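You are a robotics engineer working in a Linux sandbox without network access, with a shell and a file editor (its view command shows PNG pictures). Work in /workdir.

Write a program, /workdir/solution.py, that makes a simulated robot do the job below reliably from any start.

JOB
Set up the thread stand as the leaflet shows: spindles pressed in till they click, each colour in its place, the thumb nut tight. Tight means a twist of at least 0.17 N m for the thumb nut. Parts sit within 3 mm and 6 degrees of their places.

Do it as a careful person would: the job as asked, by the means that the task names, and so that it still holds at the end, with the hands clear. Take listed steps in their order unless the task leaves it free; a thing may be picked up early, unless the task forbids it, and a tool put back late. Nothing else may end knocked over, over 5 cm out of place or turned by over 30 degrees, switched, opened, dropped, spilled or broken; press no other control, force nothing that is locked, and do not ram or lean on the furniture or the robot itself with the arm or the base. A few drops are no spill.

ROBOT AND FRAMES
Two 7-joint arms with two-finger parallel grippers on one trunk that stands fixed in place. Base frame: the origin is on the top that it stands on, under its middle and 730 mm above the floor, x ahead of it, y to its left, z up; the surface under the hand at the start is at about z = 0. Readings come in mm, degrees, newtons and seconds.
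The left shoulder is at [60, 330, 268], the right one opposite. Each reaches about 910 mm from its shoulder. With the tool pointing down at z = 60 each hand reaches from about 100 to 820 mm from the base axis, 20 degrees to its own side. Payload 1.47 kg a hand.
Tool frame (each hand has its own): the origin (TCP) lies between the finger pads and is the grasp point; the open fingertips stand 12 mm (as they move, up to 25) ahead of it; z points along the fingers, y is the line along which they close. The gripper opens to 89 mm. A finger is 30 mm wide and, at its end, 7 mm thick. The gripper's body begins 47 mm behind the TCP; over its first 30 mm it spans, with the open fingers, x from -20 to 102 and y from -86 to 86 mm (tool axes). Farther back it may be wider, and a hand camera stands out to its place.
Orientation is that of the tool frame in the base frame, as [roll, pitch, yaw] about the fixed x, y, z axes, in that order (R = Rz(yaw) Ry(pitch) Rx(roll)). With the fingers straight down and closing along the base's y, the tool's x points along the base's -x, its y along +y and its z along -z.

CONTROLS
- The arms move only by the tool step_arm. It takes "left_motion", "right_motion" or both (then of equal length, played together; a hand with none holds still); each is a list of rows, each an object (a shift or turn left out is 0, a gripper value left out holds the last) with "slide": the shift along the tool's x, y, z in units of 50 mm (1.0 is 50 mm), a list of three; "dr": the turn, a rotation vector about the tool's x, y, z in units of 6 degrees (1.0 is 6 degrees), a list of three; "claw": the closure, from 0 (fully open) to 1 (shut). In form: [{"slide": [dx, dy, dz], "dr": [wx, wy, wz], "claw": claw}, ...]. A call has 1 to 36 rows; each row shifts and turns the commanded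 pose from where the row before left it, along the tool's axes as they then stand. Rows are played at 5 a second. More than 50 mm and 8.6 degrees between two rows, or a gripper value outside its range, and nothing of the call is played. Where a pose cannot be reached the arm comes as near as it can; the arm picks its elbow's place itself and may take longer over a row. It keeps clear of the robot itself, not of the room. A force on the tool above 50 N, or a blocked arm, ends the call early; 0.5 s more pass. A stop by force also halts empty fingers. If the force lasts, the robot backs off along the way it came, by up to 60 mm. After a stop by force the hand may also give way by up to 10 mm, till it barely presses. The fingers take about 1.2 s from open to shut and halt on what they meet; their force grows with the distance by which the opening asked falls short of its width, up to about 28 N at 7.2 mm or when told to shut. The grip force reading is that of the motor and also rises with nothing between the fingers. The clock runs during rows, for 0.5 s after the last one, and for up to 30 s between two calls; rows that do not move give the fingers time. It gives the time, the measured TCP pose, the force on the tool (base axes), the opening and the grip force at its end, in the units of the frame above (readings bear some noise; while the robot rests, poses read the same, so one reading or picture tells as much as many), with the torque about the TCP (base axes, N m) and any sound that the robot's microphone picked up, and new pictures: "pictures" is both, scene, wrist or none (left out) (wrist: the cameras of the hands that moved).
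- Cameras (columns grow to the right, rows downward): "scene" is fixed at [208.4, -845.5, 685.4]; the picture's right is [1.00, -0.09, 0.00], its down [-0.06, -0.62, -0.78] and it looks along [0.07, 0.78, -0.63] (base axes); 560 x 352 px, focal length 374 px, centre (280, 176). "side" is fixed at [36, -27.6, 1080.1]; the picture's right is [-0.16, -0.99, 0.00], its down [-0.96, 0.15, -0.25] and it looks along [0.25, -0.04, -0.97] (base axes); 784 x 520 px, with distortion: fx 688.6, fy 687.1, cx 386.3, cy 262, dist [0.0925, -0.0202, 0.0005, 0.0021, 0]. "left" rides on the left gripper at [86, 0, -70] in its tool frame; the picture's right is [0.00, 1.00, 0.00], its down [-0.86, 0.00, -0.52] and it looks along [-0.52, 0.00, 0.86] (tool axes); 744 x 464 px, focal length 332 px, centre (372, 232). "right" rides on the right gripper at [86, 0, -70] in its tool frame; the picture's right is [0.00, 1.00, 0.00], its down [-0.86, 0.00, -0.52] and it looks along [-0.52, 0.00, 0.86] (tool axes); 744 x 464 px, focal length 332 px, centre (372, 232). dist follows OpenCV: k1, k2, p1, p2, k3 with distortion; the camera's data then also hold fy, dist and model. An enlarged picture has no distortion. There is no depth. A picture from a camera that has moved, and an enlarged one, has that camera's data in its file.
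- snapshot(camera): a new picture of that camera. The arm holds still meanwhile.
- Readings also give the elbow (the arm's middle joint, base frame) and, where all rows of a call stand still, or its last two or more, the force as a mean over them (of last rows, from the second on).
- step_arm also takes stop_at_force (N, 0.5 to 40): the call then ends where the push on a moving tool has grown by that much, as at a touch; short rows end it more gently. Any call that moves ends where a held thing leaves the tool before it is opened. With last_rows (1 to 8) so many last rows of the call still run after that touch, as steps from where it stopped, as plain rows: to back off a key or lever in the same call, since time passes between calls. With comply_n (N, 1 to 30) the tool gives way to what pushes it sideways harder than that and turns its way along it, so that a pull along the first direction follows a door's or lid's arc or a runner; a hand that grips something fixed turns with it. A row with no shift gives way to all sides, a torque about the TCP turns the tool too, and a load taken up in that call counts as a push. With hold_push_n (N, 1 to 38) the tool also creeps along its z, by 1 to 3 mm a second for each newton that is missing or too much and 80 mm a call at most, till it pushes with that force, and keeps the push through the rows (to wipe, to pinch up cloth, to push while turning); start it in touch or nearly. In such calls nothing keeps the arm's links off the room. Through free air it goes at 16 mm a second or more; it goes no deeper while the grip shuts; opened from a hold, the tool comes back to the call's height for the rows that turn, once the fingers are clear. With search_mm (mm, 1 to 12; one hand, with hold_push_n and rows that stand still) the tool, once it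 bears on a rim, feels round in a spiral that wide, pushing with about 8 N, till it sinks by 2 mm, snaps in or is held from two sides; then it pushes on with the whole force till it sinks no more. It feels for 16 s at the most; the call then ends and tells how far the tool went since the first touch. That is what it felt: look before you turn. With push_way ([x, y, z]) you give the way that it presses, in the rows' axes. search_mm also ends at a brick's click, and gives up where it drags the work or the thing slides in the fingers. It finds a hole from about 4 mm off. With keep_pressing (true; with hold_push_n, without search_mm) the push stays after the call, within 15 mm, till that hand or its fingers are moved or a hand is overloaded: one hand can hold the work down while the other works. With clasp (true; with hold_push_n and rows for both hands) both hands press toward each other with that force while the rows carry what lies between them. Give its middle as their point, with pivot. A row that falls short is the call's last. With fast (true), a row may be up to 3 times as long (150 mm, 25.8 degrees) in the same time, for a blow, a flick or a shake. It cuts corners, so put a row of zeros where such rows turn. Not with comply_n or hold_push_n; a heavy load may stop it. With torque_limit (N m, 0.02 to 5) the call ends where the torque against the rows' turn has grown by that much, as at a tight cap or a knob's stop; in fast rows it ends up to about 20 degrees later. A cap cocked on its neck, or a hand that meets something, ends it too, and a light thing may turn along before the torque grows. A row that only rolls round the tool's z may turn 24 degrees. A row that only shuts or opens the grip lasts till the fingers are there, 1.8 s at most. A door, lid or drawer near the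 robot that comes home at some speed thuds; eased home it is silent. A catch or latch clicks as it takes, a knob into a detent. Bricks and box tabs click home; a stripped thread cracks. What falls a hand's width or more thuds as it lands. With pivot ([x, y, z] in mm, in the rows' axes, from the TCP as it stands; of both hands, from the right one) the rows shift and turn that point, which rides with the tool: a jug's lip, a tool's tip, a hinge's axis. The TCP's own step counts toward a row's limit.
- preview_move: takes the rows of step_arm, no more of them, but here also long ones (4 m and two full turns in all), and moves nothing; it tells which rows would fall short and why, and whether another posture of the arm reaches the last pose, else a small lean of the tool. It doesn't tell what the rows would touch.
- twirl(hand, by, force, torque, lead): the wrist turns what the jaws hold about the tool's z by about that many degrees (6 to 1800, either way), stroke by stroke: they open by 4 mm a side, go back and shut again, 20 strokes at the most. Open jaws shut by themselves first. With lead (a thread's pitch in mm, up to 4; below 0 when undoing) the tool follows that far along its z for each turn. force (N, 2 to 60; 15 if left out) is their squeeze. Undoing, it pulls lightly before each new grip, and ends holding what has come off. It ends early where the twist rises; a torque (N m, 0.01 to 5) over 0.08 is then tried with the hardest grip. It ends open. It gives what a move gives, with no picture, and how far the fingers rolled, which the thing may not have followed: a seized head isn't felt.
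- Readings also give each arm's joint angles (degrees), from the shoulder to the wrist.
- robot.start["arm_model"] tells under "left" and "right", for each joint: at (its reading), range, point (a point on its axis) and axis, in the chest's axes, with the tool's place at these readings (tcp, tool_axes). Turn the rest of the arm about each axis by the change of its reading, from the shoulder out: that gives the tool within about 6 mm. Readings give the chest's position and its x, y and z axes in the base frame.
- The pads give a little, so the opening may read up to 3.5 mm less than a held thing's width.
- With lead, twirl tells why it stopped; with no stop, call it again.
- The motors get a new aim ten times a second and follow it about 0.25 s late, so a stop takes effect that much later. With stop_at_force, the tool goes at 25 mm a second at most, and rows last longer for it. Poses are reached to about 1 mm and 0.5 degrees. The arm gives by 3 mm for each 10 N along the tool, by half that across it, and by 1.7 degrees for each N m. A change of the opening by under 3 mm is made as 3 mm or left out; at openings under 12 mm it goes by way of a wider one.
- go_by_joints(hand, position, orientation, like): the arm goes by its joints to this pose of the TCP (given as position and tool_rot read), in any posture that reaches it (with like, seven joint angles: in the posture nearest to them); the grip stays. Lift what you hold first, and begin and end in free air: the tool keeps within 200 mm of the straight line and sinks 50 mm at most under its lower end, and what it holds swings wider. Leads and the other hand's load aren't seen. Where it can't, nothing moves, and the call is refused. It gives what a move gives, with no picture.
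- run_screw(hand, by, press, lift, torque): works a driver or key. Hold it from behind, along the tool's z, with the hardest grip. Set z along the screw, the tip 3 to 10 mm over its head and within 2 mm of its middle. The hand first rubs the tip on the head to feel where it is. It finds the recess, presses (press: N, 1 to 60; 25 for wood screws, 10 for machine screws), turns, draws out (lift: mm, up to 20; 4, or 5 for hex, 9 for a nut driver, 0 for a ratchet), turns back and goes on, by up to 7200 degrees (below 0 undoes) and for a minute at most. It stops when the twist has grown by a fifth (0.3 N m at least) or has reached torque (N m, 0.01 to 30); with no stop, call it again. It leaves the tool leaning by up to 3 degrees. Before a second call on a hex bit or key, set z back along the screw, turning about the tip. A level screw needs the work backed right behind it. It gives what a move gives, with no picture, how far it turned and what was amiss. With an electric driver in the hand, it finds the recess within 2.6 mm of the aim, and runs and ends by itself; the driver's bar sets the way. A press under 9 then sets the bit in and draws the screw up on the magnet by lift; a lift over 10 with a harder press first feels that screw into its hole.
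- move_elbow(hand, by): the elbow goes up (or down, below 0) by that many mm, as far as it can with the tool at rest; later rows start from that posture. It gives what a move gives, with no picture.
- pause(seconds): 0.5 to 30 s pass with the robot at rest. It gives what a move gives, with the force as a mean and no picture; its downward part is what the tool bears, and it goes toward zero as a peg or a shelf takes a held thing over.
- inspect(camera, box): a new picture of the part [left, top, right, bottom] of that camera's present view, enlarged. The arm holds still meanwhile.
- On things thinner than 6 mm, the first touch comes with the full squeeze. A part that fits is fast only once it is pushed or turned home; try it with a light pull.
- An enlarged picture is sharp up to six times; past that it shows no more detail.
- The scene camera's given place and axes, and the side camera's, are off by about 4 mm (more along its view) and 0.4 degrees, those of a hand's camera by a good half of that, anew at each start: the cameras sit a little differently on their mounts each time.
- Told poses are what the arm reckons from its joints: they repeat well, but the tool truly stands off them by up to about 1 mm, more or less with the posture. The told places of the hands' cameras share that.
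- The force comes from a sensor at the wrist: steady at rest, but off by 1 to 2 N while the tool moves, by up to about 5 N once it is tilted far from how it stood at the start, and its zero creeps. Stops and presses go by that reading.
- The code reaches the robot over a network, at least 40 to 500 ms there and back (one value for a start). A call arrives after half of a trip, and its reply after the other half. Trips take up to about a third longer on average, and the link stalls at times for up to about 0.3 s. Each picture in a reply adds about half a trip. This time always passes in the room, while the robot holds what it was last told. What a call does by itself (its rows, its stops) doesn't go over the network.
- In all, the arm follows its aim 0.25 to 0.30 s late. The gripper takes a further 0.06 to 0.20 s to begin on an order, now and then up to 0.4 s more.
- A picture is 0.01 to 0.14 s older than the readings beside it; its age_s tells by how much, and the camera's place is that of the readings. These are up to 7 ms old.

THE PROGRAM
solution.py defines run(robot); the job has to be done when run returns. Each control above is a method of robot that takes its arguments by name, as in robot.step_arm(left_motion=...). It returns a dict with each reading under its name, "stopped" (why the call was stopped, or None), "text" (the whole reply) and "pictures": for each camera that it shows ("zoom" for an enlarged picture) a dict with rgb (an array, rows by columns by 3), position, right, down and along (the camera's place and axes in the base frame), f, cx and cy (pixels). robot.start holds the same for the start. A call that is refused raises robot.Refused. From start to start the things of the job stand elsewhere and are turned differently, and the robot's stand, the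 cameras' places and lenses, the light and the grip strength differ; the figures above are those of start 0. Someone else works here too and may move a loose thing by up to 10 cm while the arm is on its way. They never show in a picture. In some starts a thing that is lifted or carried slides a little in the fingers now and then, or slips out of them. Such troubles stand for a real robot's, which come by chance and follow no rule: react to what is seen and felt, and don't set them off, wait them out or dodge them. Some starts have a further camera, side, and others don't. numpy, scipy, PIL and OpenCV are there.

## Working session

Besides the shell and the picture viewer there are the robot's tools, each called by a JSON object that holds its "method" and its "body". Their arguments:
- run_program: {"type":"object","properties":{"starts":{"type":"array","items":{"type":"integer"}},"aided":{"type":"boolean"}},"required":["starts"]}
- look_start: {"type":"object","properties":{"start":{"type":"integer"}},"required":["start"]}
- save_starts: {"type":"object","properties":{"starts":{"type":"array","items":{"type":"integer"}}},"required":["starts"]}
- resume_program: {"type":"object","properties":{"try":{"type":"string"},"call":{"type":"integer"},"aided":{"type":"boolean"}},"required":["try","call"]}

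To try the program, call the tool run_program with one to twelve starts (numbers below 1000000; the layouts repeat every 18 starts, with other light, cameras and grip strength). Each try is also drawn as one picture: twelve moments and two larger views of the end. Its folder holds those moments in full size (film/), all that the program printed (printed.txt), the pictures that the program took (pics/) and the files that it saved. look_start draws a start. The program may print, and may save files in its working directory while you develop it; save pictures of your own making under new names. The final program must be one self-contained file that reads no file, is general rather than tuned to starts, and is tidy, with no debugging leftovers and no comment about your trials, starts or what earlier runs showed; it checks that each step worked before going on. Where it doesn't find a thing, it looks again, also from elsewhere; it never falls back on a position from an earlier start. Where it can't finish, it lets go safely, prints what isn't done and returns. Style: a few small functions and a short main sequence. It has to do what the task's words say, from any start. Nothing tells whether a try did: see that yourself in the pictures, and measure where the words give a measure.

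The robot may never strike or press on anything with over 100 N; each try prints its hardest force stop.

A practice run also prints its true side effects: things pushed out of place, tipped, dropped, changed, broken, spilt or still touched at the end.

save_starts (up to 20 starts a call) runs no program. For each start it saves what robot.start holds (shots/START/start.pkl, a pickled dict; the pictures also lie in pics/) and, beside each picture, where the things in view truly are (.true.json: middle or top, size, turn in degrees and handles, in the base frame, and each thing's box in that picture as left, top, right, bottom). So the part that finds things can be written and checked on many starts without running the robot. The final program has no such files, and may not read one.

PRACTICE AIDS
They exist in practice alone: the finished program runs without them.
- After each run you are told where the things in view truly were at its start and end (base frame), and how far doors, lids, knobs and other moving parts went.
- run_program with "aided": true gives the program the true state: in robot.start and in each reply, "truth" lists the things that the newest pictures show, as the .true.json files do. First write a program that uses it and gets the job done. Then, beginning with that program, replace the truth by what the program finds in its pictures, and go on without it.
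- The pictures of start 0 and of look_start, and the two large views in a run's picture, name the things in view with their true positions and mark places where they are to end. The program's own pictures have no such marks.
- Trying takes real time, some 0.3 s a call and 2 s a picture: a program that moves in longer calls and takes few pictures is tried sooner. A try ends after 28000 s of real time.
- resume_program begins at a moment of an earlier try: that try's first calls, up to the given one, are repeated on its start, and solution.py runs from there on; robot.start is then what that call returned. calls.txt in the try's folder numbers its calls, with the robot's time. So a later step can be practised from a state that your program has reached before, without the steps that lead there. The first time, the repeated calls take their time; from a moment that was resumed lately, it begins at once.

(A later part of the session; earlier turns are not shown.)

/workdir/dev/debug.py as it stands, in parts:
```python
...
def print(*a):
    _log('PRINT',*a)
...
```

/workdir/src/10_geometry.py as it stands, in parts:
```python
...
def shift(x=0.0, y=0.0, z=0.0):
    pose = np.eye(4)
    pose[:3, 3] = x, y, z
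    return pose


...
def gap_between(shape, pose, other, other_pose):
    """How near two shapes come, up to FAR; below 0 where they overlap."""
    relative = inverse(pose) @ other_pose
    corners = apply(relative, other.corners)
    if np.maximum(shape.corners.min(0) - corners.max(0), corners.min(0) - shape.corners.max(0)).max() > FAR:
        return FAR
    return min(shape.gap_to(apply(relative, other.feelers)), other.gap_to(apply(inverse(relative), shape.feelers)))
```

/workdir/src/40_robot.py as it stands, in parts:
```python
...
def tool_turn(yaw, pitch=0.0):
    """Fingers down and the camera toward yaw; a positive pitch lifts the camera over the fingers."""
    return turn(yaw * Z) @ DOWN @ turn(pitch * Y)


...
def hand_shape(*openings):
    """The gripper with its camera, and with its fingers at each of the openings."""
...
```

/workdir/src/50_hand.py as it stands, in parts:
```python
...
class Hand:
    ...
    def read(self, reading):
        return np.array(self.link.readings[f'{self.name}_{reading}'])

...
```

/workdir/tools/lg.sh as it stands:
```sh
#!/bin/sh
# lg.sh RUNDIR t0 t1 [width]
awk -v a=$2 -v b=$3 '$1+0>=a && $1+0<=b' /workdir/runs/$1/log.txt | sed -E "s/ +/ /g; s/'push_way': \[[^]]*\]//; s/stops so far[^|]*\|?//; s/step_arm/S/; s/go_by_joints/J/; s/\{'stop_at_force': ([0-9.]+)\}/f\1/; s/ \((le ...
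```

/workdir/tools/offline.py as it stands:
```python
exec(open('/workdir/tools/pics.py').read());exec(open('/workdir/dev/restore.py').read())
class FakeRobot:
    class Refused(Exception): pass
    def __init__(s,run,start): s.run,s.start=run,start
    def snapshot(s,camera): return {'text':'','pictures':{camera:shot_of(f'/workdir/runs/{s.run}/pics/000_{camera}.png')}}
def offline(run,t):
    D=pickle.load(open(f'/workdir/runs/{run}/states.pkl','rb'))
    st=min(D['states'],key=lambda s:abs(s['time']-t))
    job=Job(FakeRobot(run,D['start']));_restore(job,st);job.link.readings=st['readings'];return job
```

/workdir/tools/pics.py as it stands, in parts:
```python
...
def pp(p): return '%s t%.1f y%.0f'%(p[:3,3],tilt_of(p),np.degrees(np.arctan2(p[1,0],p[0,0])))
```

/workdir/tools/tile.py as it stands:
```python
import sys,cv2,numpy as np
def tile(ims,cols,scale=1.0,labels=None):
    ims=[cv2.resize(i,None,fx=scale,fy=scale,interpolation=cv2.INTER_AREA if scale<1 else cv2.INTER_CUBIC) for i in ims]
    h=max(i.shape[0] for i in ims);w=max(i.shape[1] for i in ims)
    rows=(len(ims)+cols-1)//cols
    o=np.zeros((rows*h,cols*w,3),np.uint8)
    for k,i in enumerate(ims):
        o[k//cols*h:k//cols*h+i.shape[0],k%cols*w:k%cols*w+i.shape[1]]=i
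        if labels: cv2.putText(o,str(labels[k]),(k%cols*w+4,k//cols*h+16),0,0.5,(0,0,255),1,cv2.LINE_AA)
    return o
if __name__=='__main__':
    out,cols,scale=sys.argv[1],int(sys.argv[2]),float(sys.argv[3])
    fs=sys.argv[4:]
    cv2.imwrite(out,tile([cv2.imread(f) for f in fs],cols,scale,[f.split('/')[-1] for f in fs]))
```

View /tmp/a.png

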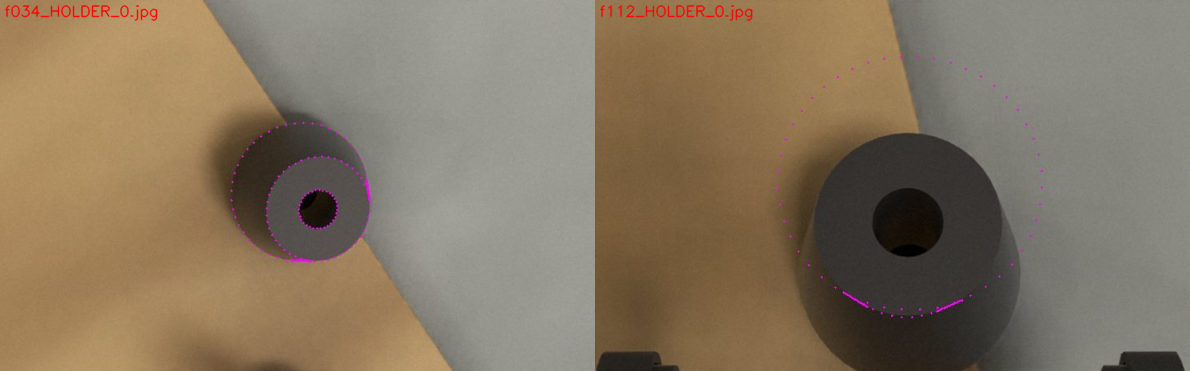

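```bash
cd /workdir && tools/lg.sh 019_start50 170 300 180 | grep -v "candidates"; tools/lg.sh 019_start50 455 545 180 | grep -v "candidates"
```

```text
 179.6 S right 1 [ 360.8 -285.6 226.6] F [-0.2 0.4 -0.5] T [-0.05, -0.04, -0.01] o 28.80 
 181.9 J right 0 [ 264.1 -321.2 232.3] F [ 0. 0.8 -0.4] T [-0.11, 0.01, 0.05] o 28.80 [ 3. -41. 0. 150. -0. 87. -1.] 
 183.7 J right 0 [ 264.1 -320.7 69. ] F [-0.3 0.5 -0.5] T [-0.07, -0.03, 0.03] o 28.80 [ 3. -24. 0. 167. -0. 51. -1.] 
 185.0 fit 68 confirm BOBBIN ag 0.99 [ 250.6 -321.8 8.2] t0.3 y3 moved [-0.1 0.2 0.2] turned [-0.3 -0.1 -0. ] 0.3s
 185.0 confirm red bobbin True [ 250.3 -321.8 8. ] t0.0 y3 err [ 0.3 0.2 -0.2] tilt 0
 188.1 S right 1 [ 260.2 -321.7 55.2] F [ 0.2 0.7 -0.3] T [-0.1, 0.04, 0.03] o 28.80 
 189.8 S right 5 f5 [ 258.5 -321.4 46.8] F [-0.4 0.9 0. ] T [-0.12, -0.03, 0.03] o 28.80 stopped in row 4: FORCE
 191.1 S right 3 f5 [ 259.3 -321.4 46.9] F [-0.3 1. 0.4] T [-0.15, -0.04, 0.04] o 28.80 stopped in row 2: FORCE
 192.1 S right 1 [ 263.2 -321.4 70. ] F [ 0. 0.6 -0.4] T [-0.08, 0.02, 0.02] o 28.80 
 192.1 PRINT Trying again: the red bobbin could not be reached: the fingers met something.
 193.9 J right 0 [ 263. -321.9 200.5] F [-0.3 0.8 -0.4] T [-0.11, -0.01, 0.04] o 28.80 [ 2. -41. 0. 154. -0. 82. -1.] 
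 195.3 J right 0 [ 311.8 -317.7 195.7] F [-0.7 0.6 -0.1] T [-0.1, -0.07, 0.0] o 28.80 [ 3. -44. 0. 159. 0. 66. 0.] 
 197.3 S right 1 [ 312.3 -317.5 196.1] F [-0.2 0.7 -0.1] T [-0.09, -0.03, 0.0] o 88.80 
 198.6 fit 69 confirm BOBBIN ag 0.92 [ 250.4 -322.2 7.7] t2.3 y3 moved [-0.2 -0.3 -0.3] turned [-0.5 -2.2 0. ] 0.3s
 198.6 fit 70 confirm BOBBIN ag 0.92 [ 250.4 -322.2 7.7] t2.3 y3 moved [-0.2 -0.3 -0.3] turned [-0.5 -2.2 0. ] 0.3s
 198.6 confirm red bobbin True [ 250.3 -322.1 8. ] t0.0 y3 err [ 0.3 -0.1 -0.2] tilt 0
 198.6 PLAN red bobbin place [ 250.3 -322.1 8. ] t0.0 y3 14.0s right pitch -15 [ 2.5 -0. 30.3] w 21 costs 1.29 2.06 [ 3. -24. 0. 168. -0. 51. -0.]
 215.8 S right 1 [ 312.3 -317.5 196. ] F [-0.2 0.5 0. ] T [-0.07, -0.03, 0.0] o 29.20 
 217.3 J right 0 [ 264.1 -321.3 200.8] F [ 0. 1. -0.2] T [-0.14, 0.02, 0.04] o 29.20 [ 3. -40. 0. 154. -0. 81. -0.] 
 218.9 J right 0 [ 264.6 -321.6 70. ] F [-0.4 0.9 -0.1] T [-0.12, -0.06, 0.04] o 29.20 [ 3. -24. 0. 168. -0. 51. -0.] 
 220.2 fit 71 confirm BOBBIN ag 0.98 [ 250.5 -322. 8.1] t1.2 y3 moved [0.1 0.3 0.1] turned [-1. -0.7 0.2] 0.4s
 220.2 confirm red bobbin True [ 250.3 -321.9 8. ] t0.0 y3 err [ 0.3 0.1 -0.2] tilt 0
 223.4 S right 1 [ 260. -321. 55.2] F [-0.5 0.9 -0.4] T [-0.13, -0.04, 0.04] o 29.20 
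 225.2 S right 5 f5 [ 257.5 -321.7 44.3] F [-0.3 0.7 -0.2] T [-0.1, -0.03, 0.04] o 29.20 stopped in row 5: FORCE
 226.6 S right 2 f5 [ 256.6 -321.3 41.7] F [-0.5 0.8 -0.3] T [-0.11, -0.05, 0.03] o 29.20 stopped in row 2: FORCE
 227.8 S right 2 [ 264.4 -321.5 69.3] F [-0.5 0.9 -0.4] T [-0.14, -0.05, 0.04] o 29.20 
 227.8 PRINT Trying again: the red bobbin could not be reached: the fingers met something.
 229.6 J right 0 [ 264.2 -321.3 201. ] F [-0.4 0.6 -0.3] T [-0.09, -0.05, 0.02] o 29.20 [ 3. -41. 0. 154. -0. 81. -1.] 
 230.9 J right 0 [ 312.5 -317.6 196.4] F [ 0.5 0.7 -0.1] T [-0.09, 0.05, 0.01] o 29.20 [ 3. -44. 0. 159. 0. 66. 0.] 
 232.9 S right 1 [ 312.6 -317.8 196.2] F [-0.1 0.4 0. ] T [-0.06, -0.02, 0.01] o 88.80 
 234.2 fit 72 confirm BOBBIN ag 0.93 [ 250.5 -322.2 7.7] t2.2 y3 moved [-0. -0.3 -0.4] turned [-0.5 -2.1 -0. ] 0.3s
 234.2 fit 73 confirm BOBBIN ag 0.93 [ 250.5 -322.2 7.7] t2.2 y3 moved [-0. -0.3 -0.4] turned [-0.5 -2.1 -0. ] 0.3s
 234.2 confirm red bobbin True [ 250.5 -322.2 8. ] t0.0 y3 err [ 0.5 -0.2 -0.2] tilt 0
 234.2 PLAN red bobbin place [ 250.5 -322.2 8. ] t0.0 y3 12.8s right pitch 15 [-2.5 -0. 30.3] w 21 costs 1.29 1.80 [-46. -37. 55. 166. 34. 60. 154.]
 250.0 S right 1 [ 312.7 -317.8 196.1] F [0. 0.4 0. ] T [-0.05, -0.01, 0.01] o 29.20 
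 254.6 J right 0 [ 264.6 -321.6 201.1] F [-0.3 0.9 -0.3] T [-0.12, -0.03, 0.05] o 29.20 [-33. -47. 30. 153. 17. 85. 160.] 
 256.1 J right 0 [ 264.7 -321.5 69.2] F [-0.3 0.7 -0.4] T [-0.1, -0.02, 0.04] o 29.20 [-46. -37. 55. 166. 34. 60. 154.] 
 257.4 fit 74 confirm BOBBIN ag 0.99 [ 250.5 -321.8 8.1] t0.2 y-178 moved [0. 0.3 0.1] turned [0.1 0.2 0.1] 0.3s
 257.4 confirm red bobbin True [ 250.6 -321.8 8. ] t0.0 y-178 err [ 0.6 0.2 -0.2] tilt 0
 260.3 S right 1 [ 260.4 -321.5 55.2] F [-0.2 0.6 0.2] T [-0.08, -0.05, 0.04] o 29.20 
 262.1 S right 5 f5 [ 256.1 -321.7 38.1] F [-0.5 0.7 0. ] T [-0.09, -0.06, 0.03] o 29.20 
 263.8 S right 1 [ 256.1 -321.8 38. ] F [-0.4 0.7 -0.1] T [-0.1, -0.05, 0.03] o 20.40 
 265.9 S right 6 [ 255.9 -321.7 82.7] F [-0.3 0.6 -0.5] T [-0.07, -0.02, 0.02] o 20.40 
 265.9 PRINT Trying again: J was refused: it found no way there; nothing moved.
 265.9 PRINT Trying again: J was refused: it found no way there; nothing moved.
 265.9 PRINT Trying again: J was refused: it found no way there; nothing moved.
 279.5 J right 0 [ 255.6 -322.4 303.2] F [-0.2 1.1 -0.4] T [-0.14, -0.01, 0.04] o 20.40 [-46. -53. 30. 138. 16. 104. 151.] 
 279.5 PRINT Trying again: J was refused: it found no way there; nothing moved.
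 285.8 J right 0 [244. -15.5 81.5] F [0.4 0.3 0. ] T [-0.04, 0.05, 0.01] o 20.40 [-10. -32. 75. 156. 68. 37. -69.] 
 287.1 fit 75 measure_load BOBBIN ag 0.89 [245.2 -10.4 51.5] t0.8 y-157 moved [-0. 0. 0.6] turned [ 0.9 -0.2 -0. ] 0.3s
 287.1 fit 76 measure_load BOBBIN ag 0.96 [245.3 -10.1 51.7] t2.0 y-157 moved [0. 0.2 0.8] turned [ 2. -0.5 -0. ] 0.3s
 287.1 fit 77 measure_load BOBBIN ag 0.95 [245.3 -10.1 51.8] t1.5 y-157 moved [0. 0.2 0.8] turned [ 1.6 -0.4 -0. ] 0.6s
 287.1 fit 78 measure_hosts STAND ag 0.83 [229.9 -68.6 0.3] t0.0 y-156 moved [0.3 0.1 0.2] turned [0. 0. 0.] 0.7s
 291.1 S right 2 [244.4 -15.3 74.3] F [0.7 0.5 0.2] T [-0.07, 0.1, 0.02] o 20.40 
 292.5 S right 3 f4 [244.6 -15.3 67.7] F [0.4 0.5 0.3] T [-0.07, 0.07, 0.01] o 20.40 
 295.3 S right 10 f3.5 [244.7 -14.9 57.9] F [0.5 0.5 0.2] T [-0.07, 0.08, 0.01] o 20.40 
 295.3 lower red bobbin (8, 1, 3.5) True [-0.4 -0.3 8.1]
 295.3 lower red bobbin (12, 4, 6) True [-0.4 -0.3 8.1]
 296.9 S right 4 f4 [244.7 -15.1 54. ] F [0.3 0.3 0. ] T [-0.05, 0.05, 0.0] o 20.40 
 296.9 lower red bobbin (np.float64(4.400725069397328), 1, 4) True [-0.3 -0.1 4.2]
 298.4 S right 1 [244.6 -15. 54. ] F [0.3 0.4 0. ] T [-0.06, 0.05, 0.0] o 28.40 
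 299.8 S right 3 [244.2 -15.3 86.8] F [ 0.1 0.4 -0.2] T [-0.05, 0.02, 0.0] o 28.40 
 455.8 S left 1 [294.9 -30.6 170.8] F [0.2 0.8 0.2] T [-0.13, 0.04, 0.0] o 0.00 
 456.9 J left 0 [294.1 -30.4 161.6] F [0.2 1.1 0.3] T [-0.17, 0.04, 0.0] o 0.00 [ 57. -4. 0. 131. -0. 53. -4.] 
 461.2 S left 19 f14 [294. -30.9 144.7] F [0.5 1.1 1.2] T [-0.19, 0.0, -0.01] o 0.00 heard: snap | stopped in row 17: FORCE
 462.4 S left 2 [293.1 -29.7 173. ] F [0. 0.8 0.1] T [-0.14, 0.01, -0.01] o 0.00 
 462.4 PLAN middle spindle place [287.6 196.6 8. ] t0.0 y14 0.1s left pitch 0 [ 0. -0. 96.9] w 8 costs 0.31 0.02 [ 0. -43. 30. 161. 23. 60. -23.]
 463.9 S left 1 [293.4 -30.1 172.8] F [0.2 0.9 0.1] T [-0.15, 0.03, -0.01] o 16.00 
 466.2 J left 0 [287.5 197.2 157.5] F [0.2 1.1 0.1] T [-0.17, 0.03, 0.0] o 16.00 [ 0. -43. 30. 161. 23. 60. -23.] 
 467.5 fit 101 confirm SPINDLE ag 0.83 [287.4 196.9 8. ] t0.1 y-34 moved [-0.2 0.4 -0. ] turned [-0.1 -0. -0. ] 0.2s
 467.5 confirm middle spindle True [287.4 196.9 8. ] t0.1 y-34 err [-0.6 -0. -0. ] tilt 0
 470.4 S left 1 [287.3 196.8 142.6] F [-0.1 0.8 0. ] T [-0.14, -0.02, -0.01] o 16.00 
 473.3 S left 10 f5 [287.3 197.4 104.3] F [0.1 0.8 0. ] T [-0.14, 0.02, 0.0] o 16.00 
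 474.9 S left 1 [287.4 197.4 104.4] F [ 0.1 0.8 -0.1] T [-0.16, 0.01, 0.0] o 8.00 
 477.0 S left 6 [287.3 197.5 149.6] F [ 0.2 0.9 -0.3] T [-0.15, 0.03, 0.0] o 8.00 
 479.4 J left 0 [226.5 -62.9 149.2] F [0.8 1.5 5.9] T [-0.09, -0.11, -0.01] o 8.00 [ 67. -5. 0. 132. -0. 52. 3.] 
 480.7 fit 102 measure_load SPINDLE ag 0.23 [227.3 -63.5 53.5] t0.6 y-156 moved [ 0.3 -0. 0.4] turned [-0.1 -0.2 0. ] 0.2s
 480.7 fit 103 measure_load SPINDLE ag 0.38 [210.1 -27.6 55.9] t30.2 y-156 moved [-6. 12.7 -4.1] turned [27.9 12.9 -0. ] 0.3s
 480.7 fit 104 measure_load SPINDLE ag 0.47 [226.6 -62.6 32.5] t0.3 y-156 moved [ 0. 0.2 -20.6] turned [0.7 0.2 0. ] 0.3s
 480.7 fit 105 measure_hosts STAND ag 0.89 [229.6 -69.6 0.7] t0.1 y-156 moved [-0.2 0.1 -0.2] turned [-0. 0. -0.] 0.8s
 480.7 PRINT Trying again: the middle spindle has shifted in the fingers.
 484.6 J left 0 [225.1 -59.6 165. ] F [ 0.4 0.8 -0.2] T [-0.14, 0.06, 0.0] o 8.00 [ 67. -5. 0. 133. 0. 51. -4.] 
 485.9 fit 106 measure_load SPINDLE ag 0.47 [224.7 -61.1 49.1] t0.3 y-156 moved [-0. -0.6 0.1] turned [-0.3 -0.2 0. ] 0.3s
 485.9 fit 107 measure_load SPINDLE ag 0.46 [225.1 -61.5 49.6] t0.2 y-156 moved [ 0.2 -1. 0.5] turned [-0.2 -0.3 0. ] 0.2s
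 485.9 fit 108 measure_load SPINDLE ag 0.46 [225.1 -61.5 49.6] t0.2 y-156 moved [ 0.3 -1.1 0.6] turned [-0.2 -0.3 0. ] 0.4s
 485.9 fit 109 measure_hosts STAND ag 0.86 [229.5 -69.9 0.6] t0.2 y-156 moved [-0.1 -0.2 -0.1] turned [-0.1 -0. 0. ] 0.8s
 489.8 S left 2 [225.6 -58.9 158.2] F [ 0.5 1. -0.1] T [-0.16, 0.07, 0.0] o 8.00 
 491.3 S left 3 f4 [225.4 -59.1 152.3] F [ 0.2 0.7 -0.3] T [-0.11, 0.02, 0.0] o 8.00 
 493.4 S left 10 f3.5 [226. -59.7 149.4] F [0.3 0.8 0.7] T [-0.14, 0.02, -0.01] o 8.00 stopped in row 6: FORCE
 493.4 lower middle spindle (5, 1, 3.5) False [-0.4 0.7 11.9]
 495.4 S left 7 f6 [225.1 -60.3 149.2] F [-0.1 1.3 0.6] T [-0.13, 0.02, 0.0] o 8.00 stopped in row 6: FORCE
 495.4 lower middle spindle (5, 1, 6) False [ 0.6 0.6 11.7]
 497.4 S left 7 f6 [225.6 -59.8 149.1] F [0.4 0.9 0.3] T [-0.15, 0.04, 0.0] o 8.00 stopped in row 6: FORCE
 497.4 lower middle spindle (5, 1, 6) False [-0.2 1. 11.6]
 514.8 S left 2 {'hold_push_n': 4, 'search_mm': 3, } [223. -59.5 147.8] F [0.9 0.3 3.1] T [-0.16, -0.02, -0.01] o 8.00 the left tool went since the first touch: [-2.4, 0.4, -1.5]
 516.4 S left 4 [223.2 -59.2 162.7] F [ 0.2 1.1 -0.7] T [-0.18, 0.04, 0.0] o 8.00 
 516.4 PRINT Trying again: the middle spindle did not slide home.
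 517.9 J left 0 [225.3 -59.8 165.1] F [ 0.4 0.7 -0.6] T [-0.12, 0.06, -0.01] o 8.00 [ 67. -5. 0. 133. -0. 51. 18.] 
 519.4 fit 110 measure_load SPINDLE ag 0.51 [225.7 -58.9 50.1] t0.6 y-156 moved [0.3 1.6 0.9] turned [ 0.9 -0.3 0. ] 0.3s
 519.4 fit 111 measure_load SPINDLE ag 0.93 [220.4 -51.4 49.6] t5.4 y-156 moved [-2.8 5.4 0.2] turned [ 5.2 2.3 -0.1] 0.2s
 519.4 fit 112 measure_load SPINDLE ag 0.91 [220.4 -51.4 49.7] t5.4 y-156 moved [-2.8 5.4 0.2] turned [ 5.1 2.3 -0.1] 0.3s
 519.4 fit 113 measure_hosts STAND ag 0.89 [229.6 -69.8 0.5] t0.2 y-156 moved [ 0.1 0.2 -0.1] turned [-0. -0. -0.] 0.7s
 519.4 PRINT Trying again: the middle spindle has shifted in the fingers.
 524.3 J left 0 [226.7 -58.7 165.2] F [ 0.3 0.9 -0.5] T [-0.16, 0.05, -0.01] o 8.00 [ 65. -7. 0. 136. 7. 47. -41.] 
 525.6 fit 114 measure_load SPINDLE ag 0.90 [225. -59.9 48.8] t0.2 y-156 moved [-0.1 -0.1 0.1] turned [ 0. 0.1 -0. ] 0.2s
 525.6 fit 115 measure_load SPINDLE ag 0.89 [225. -60. 49.] t0.2 y-156 moved [-0.1 -0.2 0.3] turned [ 0. 0.1 -0. ] 0.2s
 525.6 fit 116 measure_load SPINDLE ag 0.89 [225. -60. 49.] t0.2 y-156 moved [-0.1 -0.2 0.3] turned [ 0.1 0.1 -0. ] 0.3s
 525.6 fit 117 measure_hosts STAND ag 0.89 [229.5 -69.5 0.4] t0.2 y-156 moved [-0.1 0.2 -0.1] turned [-0. -0. 0.] 0.7s
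 529.3 S left 2 [226.1 -58.7 158.4] F [ 0.2 1. -0.4] T [-0.16, 0.02, 0.01] o 8.00 
 530.7 S left 3 f4 [227. -59.1 151.8] F [ 0. 1. -0.4] T [-0.16, 0.0, 0.01] o 8.00 
 533.6 S left 10 f3.5 [226.7 -58.9 142. ] F [ 0.1 1.1 -0.5] T [-0.18, -0.03, 0.01] o 8.00 
 533.6 lower middle spindle (5, 1, 3.5) True [0.1 0.1 4.9]
 533.6 lower middle spindle (12, 4, 6) True [0.1 0.1 4.9]
 535.7 S left 10 f4 [226.9 -59.3 137. ] F [-0.1 1.2 0.2] T [-0.18, -0.01, 0.01] o 8.00 stopped in row 7: FORCE
 535.7 lower middle spindle (-5, 1, 4) False [ 0.1 0.5 -0.1]
 537.5 S left 1 [226.1 -58.7 137. ] F [ 0.2 0.8 -0.2] T [-0.14, 0.03, 0.01] o 16.00 
 538.9 S left 3 [226.1 -58.6 169.9] F [ 0.2 1.2 -0.3] T [-0.19, 0.04, 0.01] o 16.00 
 540.2 fit 118 confirm SPINDLE ag 0.89 [225.3 -59.5 20.5] t0.3 y-156 moved [-0.1 0.8 0.2] turned [-0.1 0.1 -0.1] 0.2s
 540.2 fit 119 confirm SPINDLE ag 0.89 [225.3 -59.7 20.4] t0.5 y-156 moved [-0.2 1.1 0.2] turned [-0.1 0.3 -0.1] 0.3s
 540.2 confirm middle spindle True [225.3 -59.5 20.5] t0.3 y-156 err [ 0.3 0.7 -0.5] tilt 0 offset [-0.1 -0.7 0.2] t0.1 y5
 542.6 S left 1 [225.7 -58.8 170.2] F [0.1 1.1 0. ] T [-0.17, 0.01, 0.0] o 0.00 
```

```bash
cd /workdir && tools/lg.sh 019_start63 165 290 180 | grep -v "candidates"
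```

```text
 171.6 S right 1 [ 314.9 -283.8 221. ] F [ 0.3 -0.3 0.1] T [0.04, 0.05, 0.0] o 29.10 
 175.9 J right 0 [ 173.4 -373.4 371.5] F [ 0. -0.3 -0.4] T [0.03, 0.02, -0.02] o 29.10 [-19. -42. 0. 128. -1. 124. -2.] 
 178.1 J right 0 [ 173. -373.1 68.6] F [ 0. -0.1 0. ] T [0.01, 0.0, 0.01] o 29.10 [-20. -27. 0. 171. -1. 66. -1.] 
 179.4 fit 68 confirm BOBBIN ag 0.86 [ 150.9 -366.3 8.4] t0.4 y-18 moved [-0.4 0.2 0.4] turned [0.3 0.3 0.1] 0.4s
 179.4 confirm red bobbin True [ 150.3 -366.1 8. ] t0.0 y-18 err [-1.7 0.9 -0.2] tilt 0
 182.1 S right 1 [ 165.2 -370.9 56.3] F [ 0. -0.2 0. ] T [0.02, 0.0, 0.0] o 29.10 
 183.8 S right 6 f5 [ 161.3 -369.6 49. ] F [ 0.3 -0.3 0.1] T [0.04, 0.02, 0.0] o 29.10 right hand out of reach, approached as far as the arm can: row 4 (row 4: the arm would meet t
 185.5 S right 1 [ 161.4 -369.7 49.1] F [ 0.2 -0.1 0.2] T [0.0, 0.01, 0.0] o 0.00 
 187.2 S right 1 [ 161.4 -369.7 49. ] F [ 0.2 -0.1 0. ] T [0.0, 0.02, 0.01] o 28.80 
 188.2 S right 1 [ 172. -373.2 69.8] F [ 0.2 0.1 -0.1] T [-0.01, 0.03, 0.02] o 28.80 
 188.2 PRINT Trying again: the red bobbin is not between the fingers.
 190.3 J right 0 [ 211.4 -390.9 190.8] F [ 0. -0.1 -0.2] T [0.02, 0.0, 0.01] o 28.80 [-22. -72. 0. 170. -0. 82. -0.] 
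 192.8 S right 1 [ 211.4 -391. 191. ] F [-0.2 0. 0. ] T [0.0, -0.02, 0.01] o 89.00 
 194.1 fit 69 confirm BOBBIN ag 0.89 [ 151.4 -366.4 8.3] t0.1 y-18 moved [ 1.1 -0.3 0.3] turned [-0. 0.1 -0. ] 0.3s
 194.1 fit 70 confirm BOBBIN ag 0.89 [ 151.4 -366.4 8.3] t0.1 y-18 moved [ 1.1 -0.3 0.3] turned [-0. 0.1 -0. ] 0.3s
 194.1 confirm red bobbin True [ 151.2 -366.3 8. ] t0.0 y-18 err [-0.8 0.7 -0.2] tilt 0
 194.1 PLAN red bobbin place [ 151.2 -366.3 8. ] t0.0 y-18 4.5s NONE
 194.1 PLAN red bobbin rest [ 151.2 -366.3 8. ] t0.0 y-18 6.8s NONE
 194.1 PLAN red bobbin rest [ 151.2 -366.3 8. ] t0.0 y-18 8.0s NONE
 194.1 PLAN red bobbin place ideal [ 151.2 -366.3 8. ] t0.0 y-18 4.2s right pitch -30 [10.5 -0. 28.7] w 21 costs 2.09 5.50 [-24. -27. 0. 171. 1. 66. 1.]
 194.1 PLAN yellow cone rest [ 259.2 -437.9 8. ] t0.0 y178 0.1s right pitch 0 [ 0. -0. 76.3] w 36 costs 0.33 0.00 [-29. -47. 0. 170. -0. 57. 0.]
 221.2 S right 1 [ 211.4 -391. 191. ] F [ 0.3 -0.1 -0.2] T [0.02, 0.04, 0.01] o 44.20 
 222.9 J right 0 [ 259.1 -438.4 135.6] F [0. 0.1 0.3] T [-0.02, 0.0, 0.0] o 44.20 [-29. -47. 0. 170. -0. 57. 0.] 
 224.2 fit 71 confirm CONE ag 0.78 [ 259.5 -437.3 8.9] t0.2 y-29 moved [0.4 0.6 0.9] turned [-0. 0.2 -0.4] 0.4s
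 224.2 confirm yellow cone True [ 259.2 -437. 8. ] t0.0 y-29 err [-0.8 1. 0. ] tilt 0
 228.3 S right 1 [ 259.2 -437.5 121.2] F [0.4 0. 0.5] T [-0.01, 0.05, 0.01] o 44.20 
 231.2 S right 10 f5 [ 258.5 -437.1 84.2] F [0.2 0.1 0.1] T [-0.02, 0.02, 0.01] o 44.20 
 233.2 S right 1 [ 258.6 -437.2 84.4] F [0.2 0.2 0.3] T [-0.02, 0.04, 0.01] o 35.80 
 235.4 S right 6 [ 259.1 -437.7 129.4] F [ 0.1 -0.1 -0.7] T [0.02, 0.02, 0.01] o 35.80 
 237.7 J right 0 [ 179.3 -569.4 108.2] F [0.4 0.2 0.2] T [-0.02, 0.06, 0.01] o 0.00 [-64. -33. 0. 164. -0. 49. -3.] stopped: the held thing left the tool
 239.5 S right 1 [ 179.3 -569.3 108. ] F [ 0.1 0. -0.1] T [0.01, 0.03, 0.01] o 55.70 
 243.2 S right 3 f10 [ 178.9 -569. 178.2] F [0.7 0.1 0.1] T [-0.02, 0.1, 0.01] o 55.70 
 243.2 PRINT Trying again: the yellow cone slipped out of the fingers.
 244.7 J right 0 [ 208.5 -628.8 247.8] F [0. 0. 0.2] T [-0.01, 0.0, 0.0] o 55.70 [-64. -28. 0. 140. -0. 68. -0.] 
 246.4 S right 1 [ 208.4 -629. 247.8] F [ 0. -0.1 0.2] T [0.02, -0.01, 0.0] o 88.30 
 247.7 fit 72 confirm CONE ag 0.10 [ 189.3 -569. 31.6] t0.8 y-60 moved [ 9.3 0.4 -0.2] turned [ 0.6 -0.4 -0.1] 0.4s
 247.7 fit 73 confirm CONE ag 0.10 [ 189.3 -569. 31.6] t0.8 y-60 moved [ 9.3 0.4 -0.2] turned [ 0.6 -0.4 -0.1] 0.3s
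 247.7 confirm yellow cone False ERR [-13.4 -1.7 31.8] tilt 0
 251.6 J right 0 [ 237.9 -539.8 247.9] F [-0.2 -0.3 0.3] T [0.04, -0.03, 0.01] o 88.30 [-50. -40. 0. 148. -0. 72. -76.] 
 252.9 fit 74 confirm CONE ag 0.08 [ 181.2 -567.6 31.5] t0.4 y-60 moved [ 1.4 2. -0.3] turned [ 0.1 -0.3 0. ] 0.3s
 252.9 fit 75 confirm CONE ag 0.08 [ 181.2 -567.6 31.5] t0.4 y-60 moved [ 1.4 2. -0.3] turned [ 0.1 -0.3 0. ] 0.3s
 252.9 confirm yellow cone False ERR [-13.4 -1.7 31.8] tilt 0
 258.2 J right 0 [ 120.9 -599.5 247.5] F [ 0. -0.1 -0.2] T [0.02, 0.0, 0.01] o 88.30 [-77. -40. 0. 148. -0. 72. 76.] 
 259.5 fit 76 confirm CONE ag 0.29 [ 178.8 -571.6 31.2] t1.3 y-60 moved [-1.6 -2.3 -0.6] turned [ 0.6 -1. 0.1] 0.3s
 259.5 fit 77 confirm CONE ag 0.29 [ 178.8 -571.6 31.2] t1.3 y-60 moved [-1.6 -2.3 -0.6] turned [ 0.6 -1. 0.1] 0.3s
 259.5 confirm yellow cone False ERR [-13.4 -1.7 31.8] tilt 0
 263.3 J right 0 [ 208.7 -628.3 184.5] F [0.1 0.1 0.4] T [-0.02, 0.02, 0.01] o 88.30 [-64. -24. 0. 148. -0. 56. -0.] 
 264.7 search yellow cone [ 179.6 -569.7 8. ] 3.3s 0.70 [ 195.6 -569.7 4. ] t0.0 y-180
 275.2 J right 0 [ 135. -598.9 215.9] F [ 0.4 -0.2 0.1] T [0.03, 0.05, 0.02] o 88.30 [-74. -39. 0. 152. -0. 66. 76.] 
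 281.1 J right 0 [ 250.1 -534.8 216.2] F [-0.1 -0.4 0.3] T [0.06, -0.01, 0.02] o 88.30 [-47. -39. 0. 152. -0. 66. -76.] 
 285.4 J right 0 [ 224.3 -624.4 215.7] F [0.3 0. 0.1] T [0.0, 0.05, 0.02] o 88.30 [-61. -25. 0. 143. -0. 62. -0.] 
 286.7 fit 82 verify CONE ag 0.75 [ 192.8 -567.5 1.2] t0.2 y-179 moved [ 0.4 -0.9 1.2] turned [ 0.1 0.1 -0.7] 1.3s
 286.7 fit 83 verify CONE ag 0.47 [ 193.5 -567.5 1. ] t0.5 y-178 moved [-1.7 5.4 -8.9] turned [ 0. -0.5 0.4] 1.3s
 286.7 fit 84 verify CONE ag 0.24 [ 191.6 -565. -5.2] t1.6 y-178 moved [ 1.3 -3.6 4.7] turned [-1.5 -0.4 0.5] 1.2s
 286.7 verify yellow cone True [ 192.9 -567.5 0. ] t0.0 y-179 err [-0.1 0.5 0. ] tilt 0
 286.7 PLAN red bobbin place [ 151.2 -366.3 8. ] t0.0 y-18 4.7s right pitch -30 [10.5 -0. 28.7] w 21 costs 2.09 5.50 [-24. -27. 0. 171. 1. 66. 1.]
```

```bash
cd /workdir && python3 tools/tile.py /tmp/a.png 2 0.8 runs/019_start50/f104_* runs/019_start50/f106_* runs/019_start50/f111_* runs/019_start50/f068_*
```

```text
(no output)
```

View /tmp/a.png

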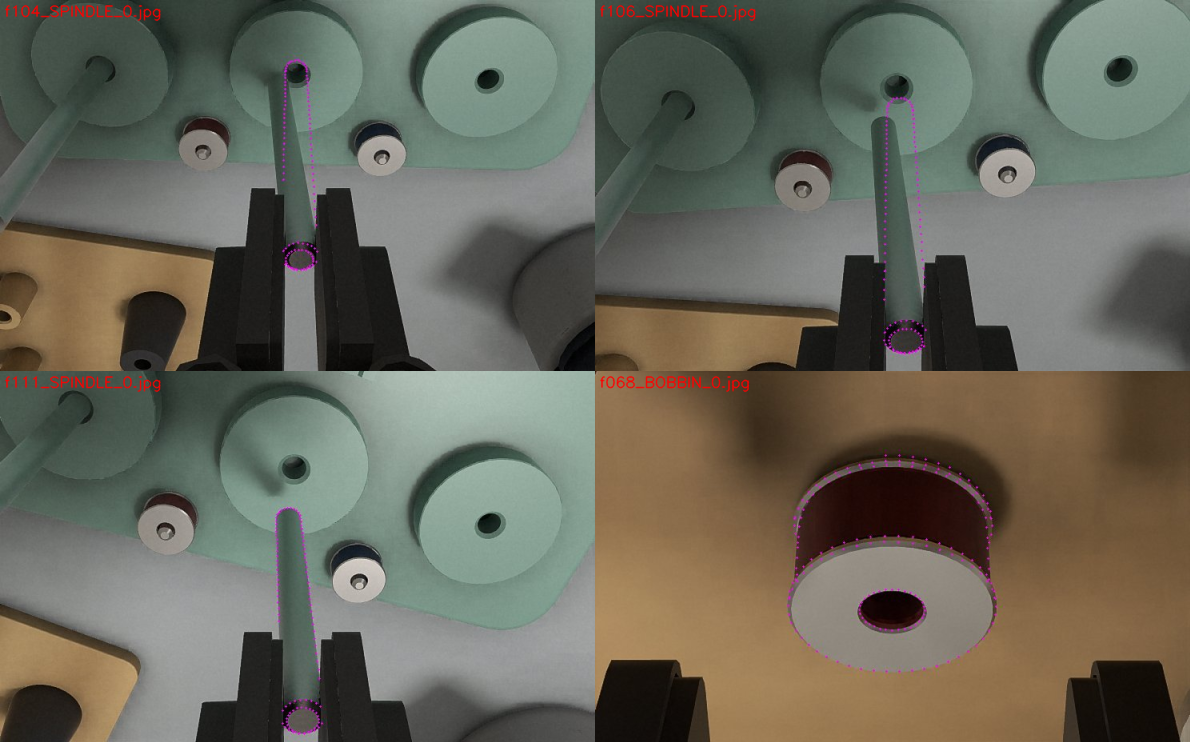

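```bash
cd /workdir && tools/lg.sh 019_start81 170 190 180 | grep -v "candidates"; tools/lg.sh 019_start81 480 500 180;  tools/lg.sh 019_start81 625 690 180; tools/lg.sh 019_start63 183 184 400; cat > /tmp/t.py <<'E'
exec(open('/workdir/tools/offline.py').read())
job=offline('019_start50',160)
h=job.hands[1]
tool=shift(258.5,-321.4,46.8)@tool_turn(3,-15)
print(tool.round(2))
for t in job.room.things:
    g=gap_between(hand_shape(29),tool,t.shape,t.pose)
    if g<30: print(t.name,pp(t.pose),g)
E
python3 /tmp/t.py; cat src/40_robot.py | head -50
```

```text
 171.5 S right 1 [ 345.1 -364.1 320.1] F [ 0.1 -0.1 0.2] T [0.02, 0.03, -0.01] o 43.90 
 173.1 J right 0 [ 259. -437.7 136.1] F [0.3 0.3 0.3] T [-0.04, 0.05, 0.0] o 43.90 [-28. -47. 0. 170. -0. 57. 7.] 
 174.2 fit 67 confirm CONE ag 0.84 [ 259.6 -437.7 8.6] t0.1 y-36 moved [0.5 0.1 0.6] turned [-0. 0.1 -0.9] 0.3s
 174.2 confirm yellow cone True [ 259.4 -437.5 8. ] t0.0 y-36 err [-0.6 0.5 0. ] tilt 0
 177.5 S right 1 [ 259.1 -437.7 120.4] F [0.1 0.2 0.1] T [-0.04, 0.03, 0.0] o 43.90 
 180.2 S right 10 f5 [ 259.2 -437.5 84.3] F [0.3 0. 0.4] T [0.0, 0.05, 0.01] o 43.90 
 181.6 S right 1 [ 258.8 -437.3 83.9] F [0.2 0.1 0.5] T [-0.05, 0.07, 0.0] o 36.00 
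 183.1 S right 6 [ 259. -437.4 115.7] F [-0.2 0. -0.1] T [0.02, 0.0, -0.01] o 0.00 stopped in row 5: the held thing left the tool
 184.7 S right 1 [ 259.1 -437.4 115.7] F [-0.1 -0.1 0. ] T [0.01, 0.0, -0.02] o 55.70 
 188.2 S right 3 f10 [ 258.8 -437.5 185.9] F [0.6 0.3 0. ] T [-0.05, 0.1, -0.01] o 55.70 
 188.2 PRINT Trying again: the yellow cone slipped out of the fingers.
 189.4 J right 0 [ 318.4 -467.3 224.7] F [0. 0.1 0. ] T [-0.02, 0.01, 0.01] o 55.70 [-28. -36. 0. 149. -0. 67. 0.] 
 483.7 S left 18 f6 [166.9 -85.4 86.5] F [-0.1 -0.6 -0.1] T [0.09, -0.02, -0.02] o 27.10 
 483.7 lower left cone holder (12, 4, 6) True [ 0.1 0.1 12.1]
 487.7 S left 18 f4 [166.7 -85.2 74.6] F [-0.1 -0.7 0.6] T [0.08, -0.02, -0.03] o 27.10 stopped in row 17: FORCE
 487.7 lower left cone holder (-5, 1, 4) False [-0.1 0.3 0.2]
 488.8 S left 1 [166.7 -85.2 74.5] F [-0.1 -0.5 0.2] T [0.06, -0.02, -0.03] o 35.50 
 491.3 S left 9 [166.2 -84.5 179.1] F [-0.1 -0.7 -0.1] T [0.09, -0.01, -0.02] o 35.50 
 492.5 fit 113 confirm HOLDER ag 0.93 [165.6 -80.5 32.1] t0.7 y-18 moved [0.2 0.1 0.2] turned [0.7 0.5 0.1] 0.3s
 492.5 fit 114 confirm HOLDER ag 0.93 [165.6 -80.5 32.1] t0.7 y-18 moved [ 0.2 -0.2 0.1] turned [0.6 0.5 0.1] 0.3s
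 492.5 confirm left cone holder True [165.7 -80.6 32. ] t0.0 y-18 err [0.7 0.4 0. ] tilt 0 offset [0.1 0.2 0.1] t0.1 y4
 492.5 PLAN middle cone holder place [151.6 96. 5.3] t18.2 y-91 4.0s left pitch -15 [ 6.7 -0. 41.9] w 29 costs 0.53 0.42 [ 27. -43. 55. 166. 38. 53. 33.]
 492.5 PRINT Trying again: the left hand has no free way to [140. 92. 91.].
 492.5 PLAN middle cone holder place [151.6 96. 5.3] t18.2 y-91 9.1s left pitch 15 [-6.7 -0. 41.9] w 29 costs 0.53 0.74 [ 27. -43. 55. 166. 38. 53. -147.]
 492.5 PRINT Trying again: the left hand has no free way to [140. 92. 91.].
 492.5 PLAN middle cone holder place [151.6 96. 5.3] t18.2 y-91 8.2s right pitch 0 [ 0. -0. 42.8] w 29 costs 0.53 0.47 [ 33. 11. 55. 136. -41. 44. 42.]
 627.8 S right 1 [ 305.9 -501.6 379.8] F [-0.3 -0.1 0. ] T [-0.01, -0.06, 0.02] o 43.70 
 630.7 J left 0 [356.8 372.2 380.6] F [-0.2 -0.7 0.2] T [0.1, -0.01, 0.02] o 36.00 [ -8. -44. 0. 132. 0. 80. -0.] 
 632.3 J right 0 [ 276.9 -361.7 135.6] F [-0.1 0.6 0.1] T [-0.1, 0.0, 0.03] o 43.70 [ -8. -31. 0. 160. -0. 67. -1.] 
 633.5 fit 129 confirm CONE ag 0.87 [ 259.3 -359.6 8.3] t0.1 y-8 moved [-0. -0.1 0.3] turned [-0.1 0. -0.6] 0.3s
 633.5 confirm red cone True [ 259. -359.5 8. ] t0.0 y-8 err [-1. 0.5 0. ] tilt 0
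 635.5 S right 1 [ 272.9 -361. 121.3] F [0. 0.7 0.1] T [-0.11, -0.01, 0.04] o 43.70 
 638.2 S right 10 f5 [ 263.2 -360.1 83.4] F [ 0. 0.7 -0.3] T [-0.1, 0.02, 0.04] o 43.70 
 639.5 S right 1 [ 263.2 -360. 83.4] F [ 0. 0.6 -0.1] T [-0.05, 0.01, 0.02] o 36.00 
 641.3 S right 6 [ 263.3 -359.7 128.4] F [-0.1 0.6 -0.3] T [-0.09, 0.01, 0.02] o 2.90 stopped in row 6: the held thing left the tool
 643.0 S right 1 [ 263.5 -359.8 128.4] F [ 0. 0.6 -0.4] T [-0.09, 0.01, 0.03] o 55.90 
 646.4 S right 3 f10 [ 263.4 -359.8 198.6] F [ 0.2 0.4 -0.3] T [-0.06, 0.04, 0.03] o 55.90 
 646.4 PRINT Trying again: the red cone slipped out of the fingers.
 647.6 J right 0 [ 325.1 -367.6 225.3] F [-0.3 0.2 -0.6] T [-0.04, -0.04, 0.01] o 55.90 [ -8. -42. 0. 153. -0. 69. 0.] 
 649.1 S right 1 [ 324.7 -367.4 224.8] F [-0.7 0.1 0. ] T [-0.02, -0.1, 0.01] o 88.80 
 650.2 fit 130 confirm CONE ag 0.84 [ 257.5 -356.2 7.8] t0.1 y-8 moved [-1.4 3.3 -0.2] turned [-0.1 0.1 -0.2] 0.3s
 650.2 fit 131 confirm CONE ag 0.15 [ 264.7 -362.6 52.2] t0.6 y-8 moved [ 5.8 -3.3 -0.8] turned [-0. 0.8 -0.2] 0.3s
 650.2 confirm red cone True [ 257.7 -356.2 8. ] t0.0 y-8 err [-0.3 -0.2 0. ] tilt 0
 650.2 PLAN red cone place [ 257.7 -356.2 8. ] t0.0 y-8 9.1s right pitch -15 [15.5 -0. 74.2] w 36 costs 0.33 0.47 [-13. -32. 0. 161. 4. 67. 12.]
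 661.8 S right 1 [ 324.7 -367.4 224.8] F [-0.6 0.1 0. ] T [-0.02, -0.1, 0.01] o 44.40 
 662.9 J right 0 [ 273.8 -363.8 134.8] F [ 0. 0.6 -0.3] T [-0.08, 0.02, 0.03] o 44.40 [-13. -32. 0. 161. 4. 67. 12.] 
 664.0 fit 132 confirm CONE ag 0.87 [ 257.7 -356. 8.3] t0.1 y-27 moved [0.1 0.3 0.3] turned [-0.1 0.1 -0.5] 0.3s
 664.0 confirm red cone True [ 257.5 -355.8 8. ] t0.0 y-27 err [-0.5 0.2 0. ] tilt 0
 666.0 S right 1 [ 269.8 -362.6 121.1] F [0.1 0.5 0. ] T [-0.08, 0.02, 0.03] o 44.40 
 668.7 S right 10 f5 [ 261.7 -357.5 83.2] F [-0.2 0.6 -0.1] T [-0.11, -0.03, 0.02] o 44.40 
 670.0 S right 1 [ 261.2 -357.4 83.8] F [-0.2 0.7 -0.1] T [-0.09, 0.01, 0.04] o 36.00 
 671.9 S right 6 [ 261.4 -357.6 128.7] F [-0.3 0.5 -0.5] T [-0.08, -0.04, 0.02] o 36.00 
 673.5 J right 0 [ 261.3 -357.7 216.9] F [-0.1 0.8 -0.8] T [-0.12, -0.01, 0.03] o 36.00 [-12. -42. 0. 152. 4. 84. 14.] 
 675.9 J right 0 [167.6 -77.7 212.2] F [ 0. 0.2 -0.9] T [-0.05, 0.01, 0.01] o 34.80 [ 66. -25. 0. 142. 1. 78. 5.] 
 677.0 fit 133 measure_load CONE ag 0.84 [165.8 -80.9 131.7] t1.6 y-18 moved [-0.7 -0.8 -4.4] turned [ 1.2 -0.7 -0. ] 0.3s
 677.0 fit 134 measure_load CONE ag 0.84 [165.8 -80.9 131.5] t1.9 y-18 moved [-0.8 -0.9 -4.6] turned [ 1.5 -0.8 -0. ] 0.3s
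 677.0 fit 135 measure_load CONE ag 0.84 [165.8 -80.9 131.5] t1.9 y-18 moved [-0.8 -0.9 -4.6] turned [ 1.5 -0.8 -0. ] 0.4s
 677.0 fit 136 measure_hosts STAND ag 0.87 [239.2 -95.3 0.1] t0.1 y-18 moved [-1.1 -0.1 -0.2] turned [-0. -0. -0.] 0.6s
 677.0 PRINT Trying again: the red cone has shifted in the fingers.
 680.7 J right 0 [165.1 -74.9 216.2] F [ 0.1 -0.1 -1.3] T [-0.03, 0.02, 0.0] o 34.80 [ 72. -24. 0. 141. -5. 79. -15.] 
 681.8 fit 137 measure_load CONE ag 0.83 [165.5 -81.2 136.2] t0.3 y-18 moved [ 0. -0.1 -0.1] turned [ 0.1 -0. 0. ] 0.4s
 681.8 fit 138 measure_load CONE ag 0.84 [165.5 -81.2 136.2] t0.3 y-18 moved [ 0. -0.1 -0.1] turned [ 0.2 -0. 0. ] 0.3s
 681.8 fit 139 measure_load CONE ag 0.84 [165.5 -81.2 136.2] t0.3 y-18 moved [ 0. -0.1 -0.1] turned [ 0.2 -0. 0. ] 0.4s
 681.8 fit 140 measure_hosts STAND ag 0.86 [239.2 -95.5 0.3] t0.1 y-18 moved [ 0.1 -0.1 0.2] turned [0. 0. 0.] 0.7s
 685.1 S right 2 [165.1 -75.4 208.9] F [ 0. -0.1 -1.1] T [-0.03, 0.01, 0.0] o 34.80 
 686.2 S right 2 f4 [165.3 -75.2 202.9] F [ 0. 0. -0.9] T [-0.01, 0.01, 0.0] o 34.80 
 688.9 S right 10 f3.5 [165.3 -75.2 194.1] F [ 0.1 0.2 -0.9] T [-0.05, 0.03, 0.0] o 34.80 
 688.9 lower red cone (81, 1, 3.5) True [-0.1 0.7 81.7]
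 183.8 S right 6 f5 [ 161.3 -369.6 49. ] F [ 0.3 -0.3 0.1] T [0.04, 0.02, 0.0] o 29.10 right hand out of reach, approached as far as the arm can: row 4 (row 4: the arm would meet the robot's body; short by 3.0 mm and 0.0 degrees)
[[   1.     0.1   -0.3  258.5]
 [   0.1   -1.    -0.  -321.4]
 [  -0.3    0.    -1.    46.8]
 [   0.     0.     0.     1. ]]
tray [ 325.6 -359.9    0. ] t0.0 y-0 10.956313694181869
red bobbin [ 250.6 -322.     8. ] t0.0 y180 3.885647722972445
red cone [ 310.4 -360.1    8. ] t0.0 y-180 6.972207033762221
yellow cone [ 218.1 -384.1    8. ] t0.0 y-178 13.807493736864238
blue cone [ 310.5 -281.9    8. ] t0.0 y-179 8.063313591063505


# ------------------------------------------------------------------ the robot's body

DOWN = turn(180 * X)
TRUNK = Shape(block((-110, 84), (-28, 28), (85, 125)), drum(0, 85, 52, count=16),
              drum(0, 700, 26, count=12, pose=shift(z=115) @ turn(-14 * Y)), spacing=6)
# An arm's column, with the space that the robot keeps free around it.
COLUMN = Shape(drum(0, 16, 65), drum(16, 25, 48), drum(25, 36, 71, 82), drum(36, 320, 82), spacing=6)
TABLE = Shape(block((-2000, 2000), (-2000, 2000), (-500, 0)), spacing=4000)


def tool_turn(yaw, pitch=0.0):
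    """Fingers down and the camera toward yaw; a positive pitch lifts the camera over the fingers."""
    return turn(yaw * Z) @ DOWN @ turn(pitch * Y)


def tip_reach(opening):
    return np.interp(opening, (0, 12, 25, 40, 60, 75, 89), (24.4, 25.1, 25.1, 24, 20.9, 17.2, 12.3))


@lru_cache(None)
def finger_shape(opening):
    tip, half, solids = tip_reach(opening), opening / 2, []
    for side in (-1, 1):
        for width, ys, zs in ((15, (half, half + 7), (tip - 45, tip)), (8, (half, half + 14), (tip - 45, tip - 9)),
                              (15, (half + 2, half + 21), (tip - 56, tip - 36)),
                              (15, (8 + half / 2, half + 20), (-60, tip - 52)),
                              (8, (half + 5, half + 40), (-60, tip - 50)), (8, (20, 54 + 0.8 * half), (-100, tip - 59))):
            solids.append(block((-width, width), side * np.array(ys), zs))
    return Shape(*solids, spacing=3)


@lru_cache(None)
def hand_shape(*openings):
    """The gripper with its camera, and with its fingers at each of the openings."""
    body = Solid(block((-37, 37), (-46, 46), (0, 1)).low[:, :2], block((-21, 21), (-51, 51), (0, 1)).low[:, :2], -150, -47)
    return Shape(*[solid for opening in openings for solid in finger_shape(opening).solids], body,
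                 drum(-290, -150, 42, count=16), block((-10, 10), (35, 56), (-176, -154)),
                 block((-56, -20), (-18, 18), (-122, -85)), block((74, 110), (-14, 14), (-105, -68)),
                 block((20, 80), (-7, 7), (-132, -92)), spacing=5)


class Chain:
    """An arm's kinematics."""

    def __init__(self, model, chest):
        self.rest, self.limits = np.array(model['at']), np.array(model['range'])
        self.points, self.axes = apply(chest, model['point']), np.array(model['axis']) @ chest[:3, :3].T
        self.tool = shift(*model['tcp'])
```

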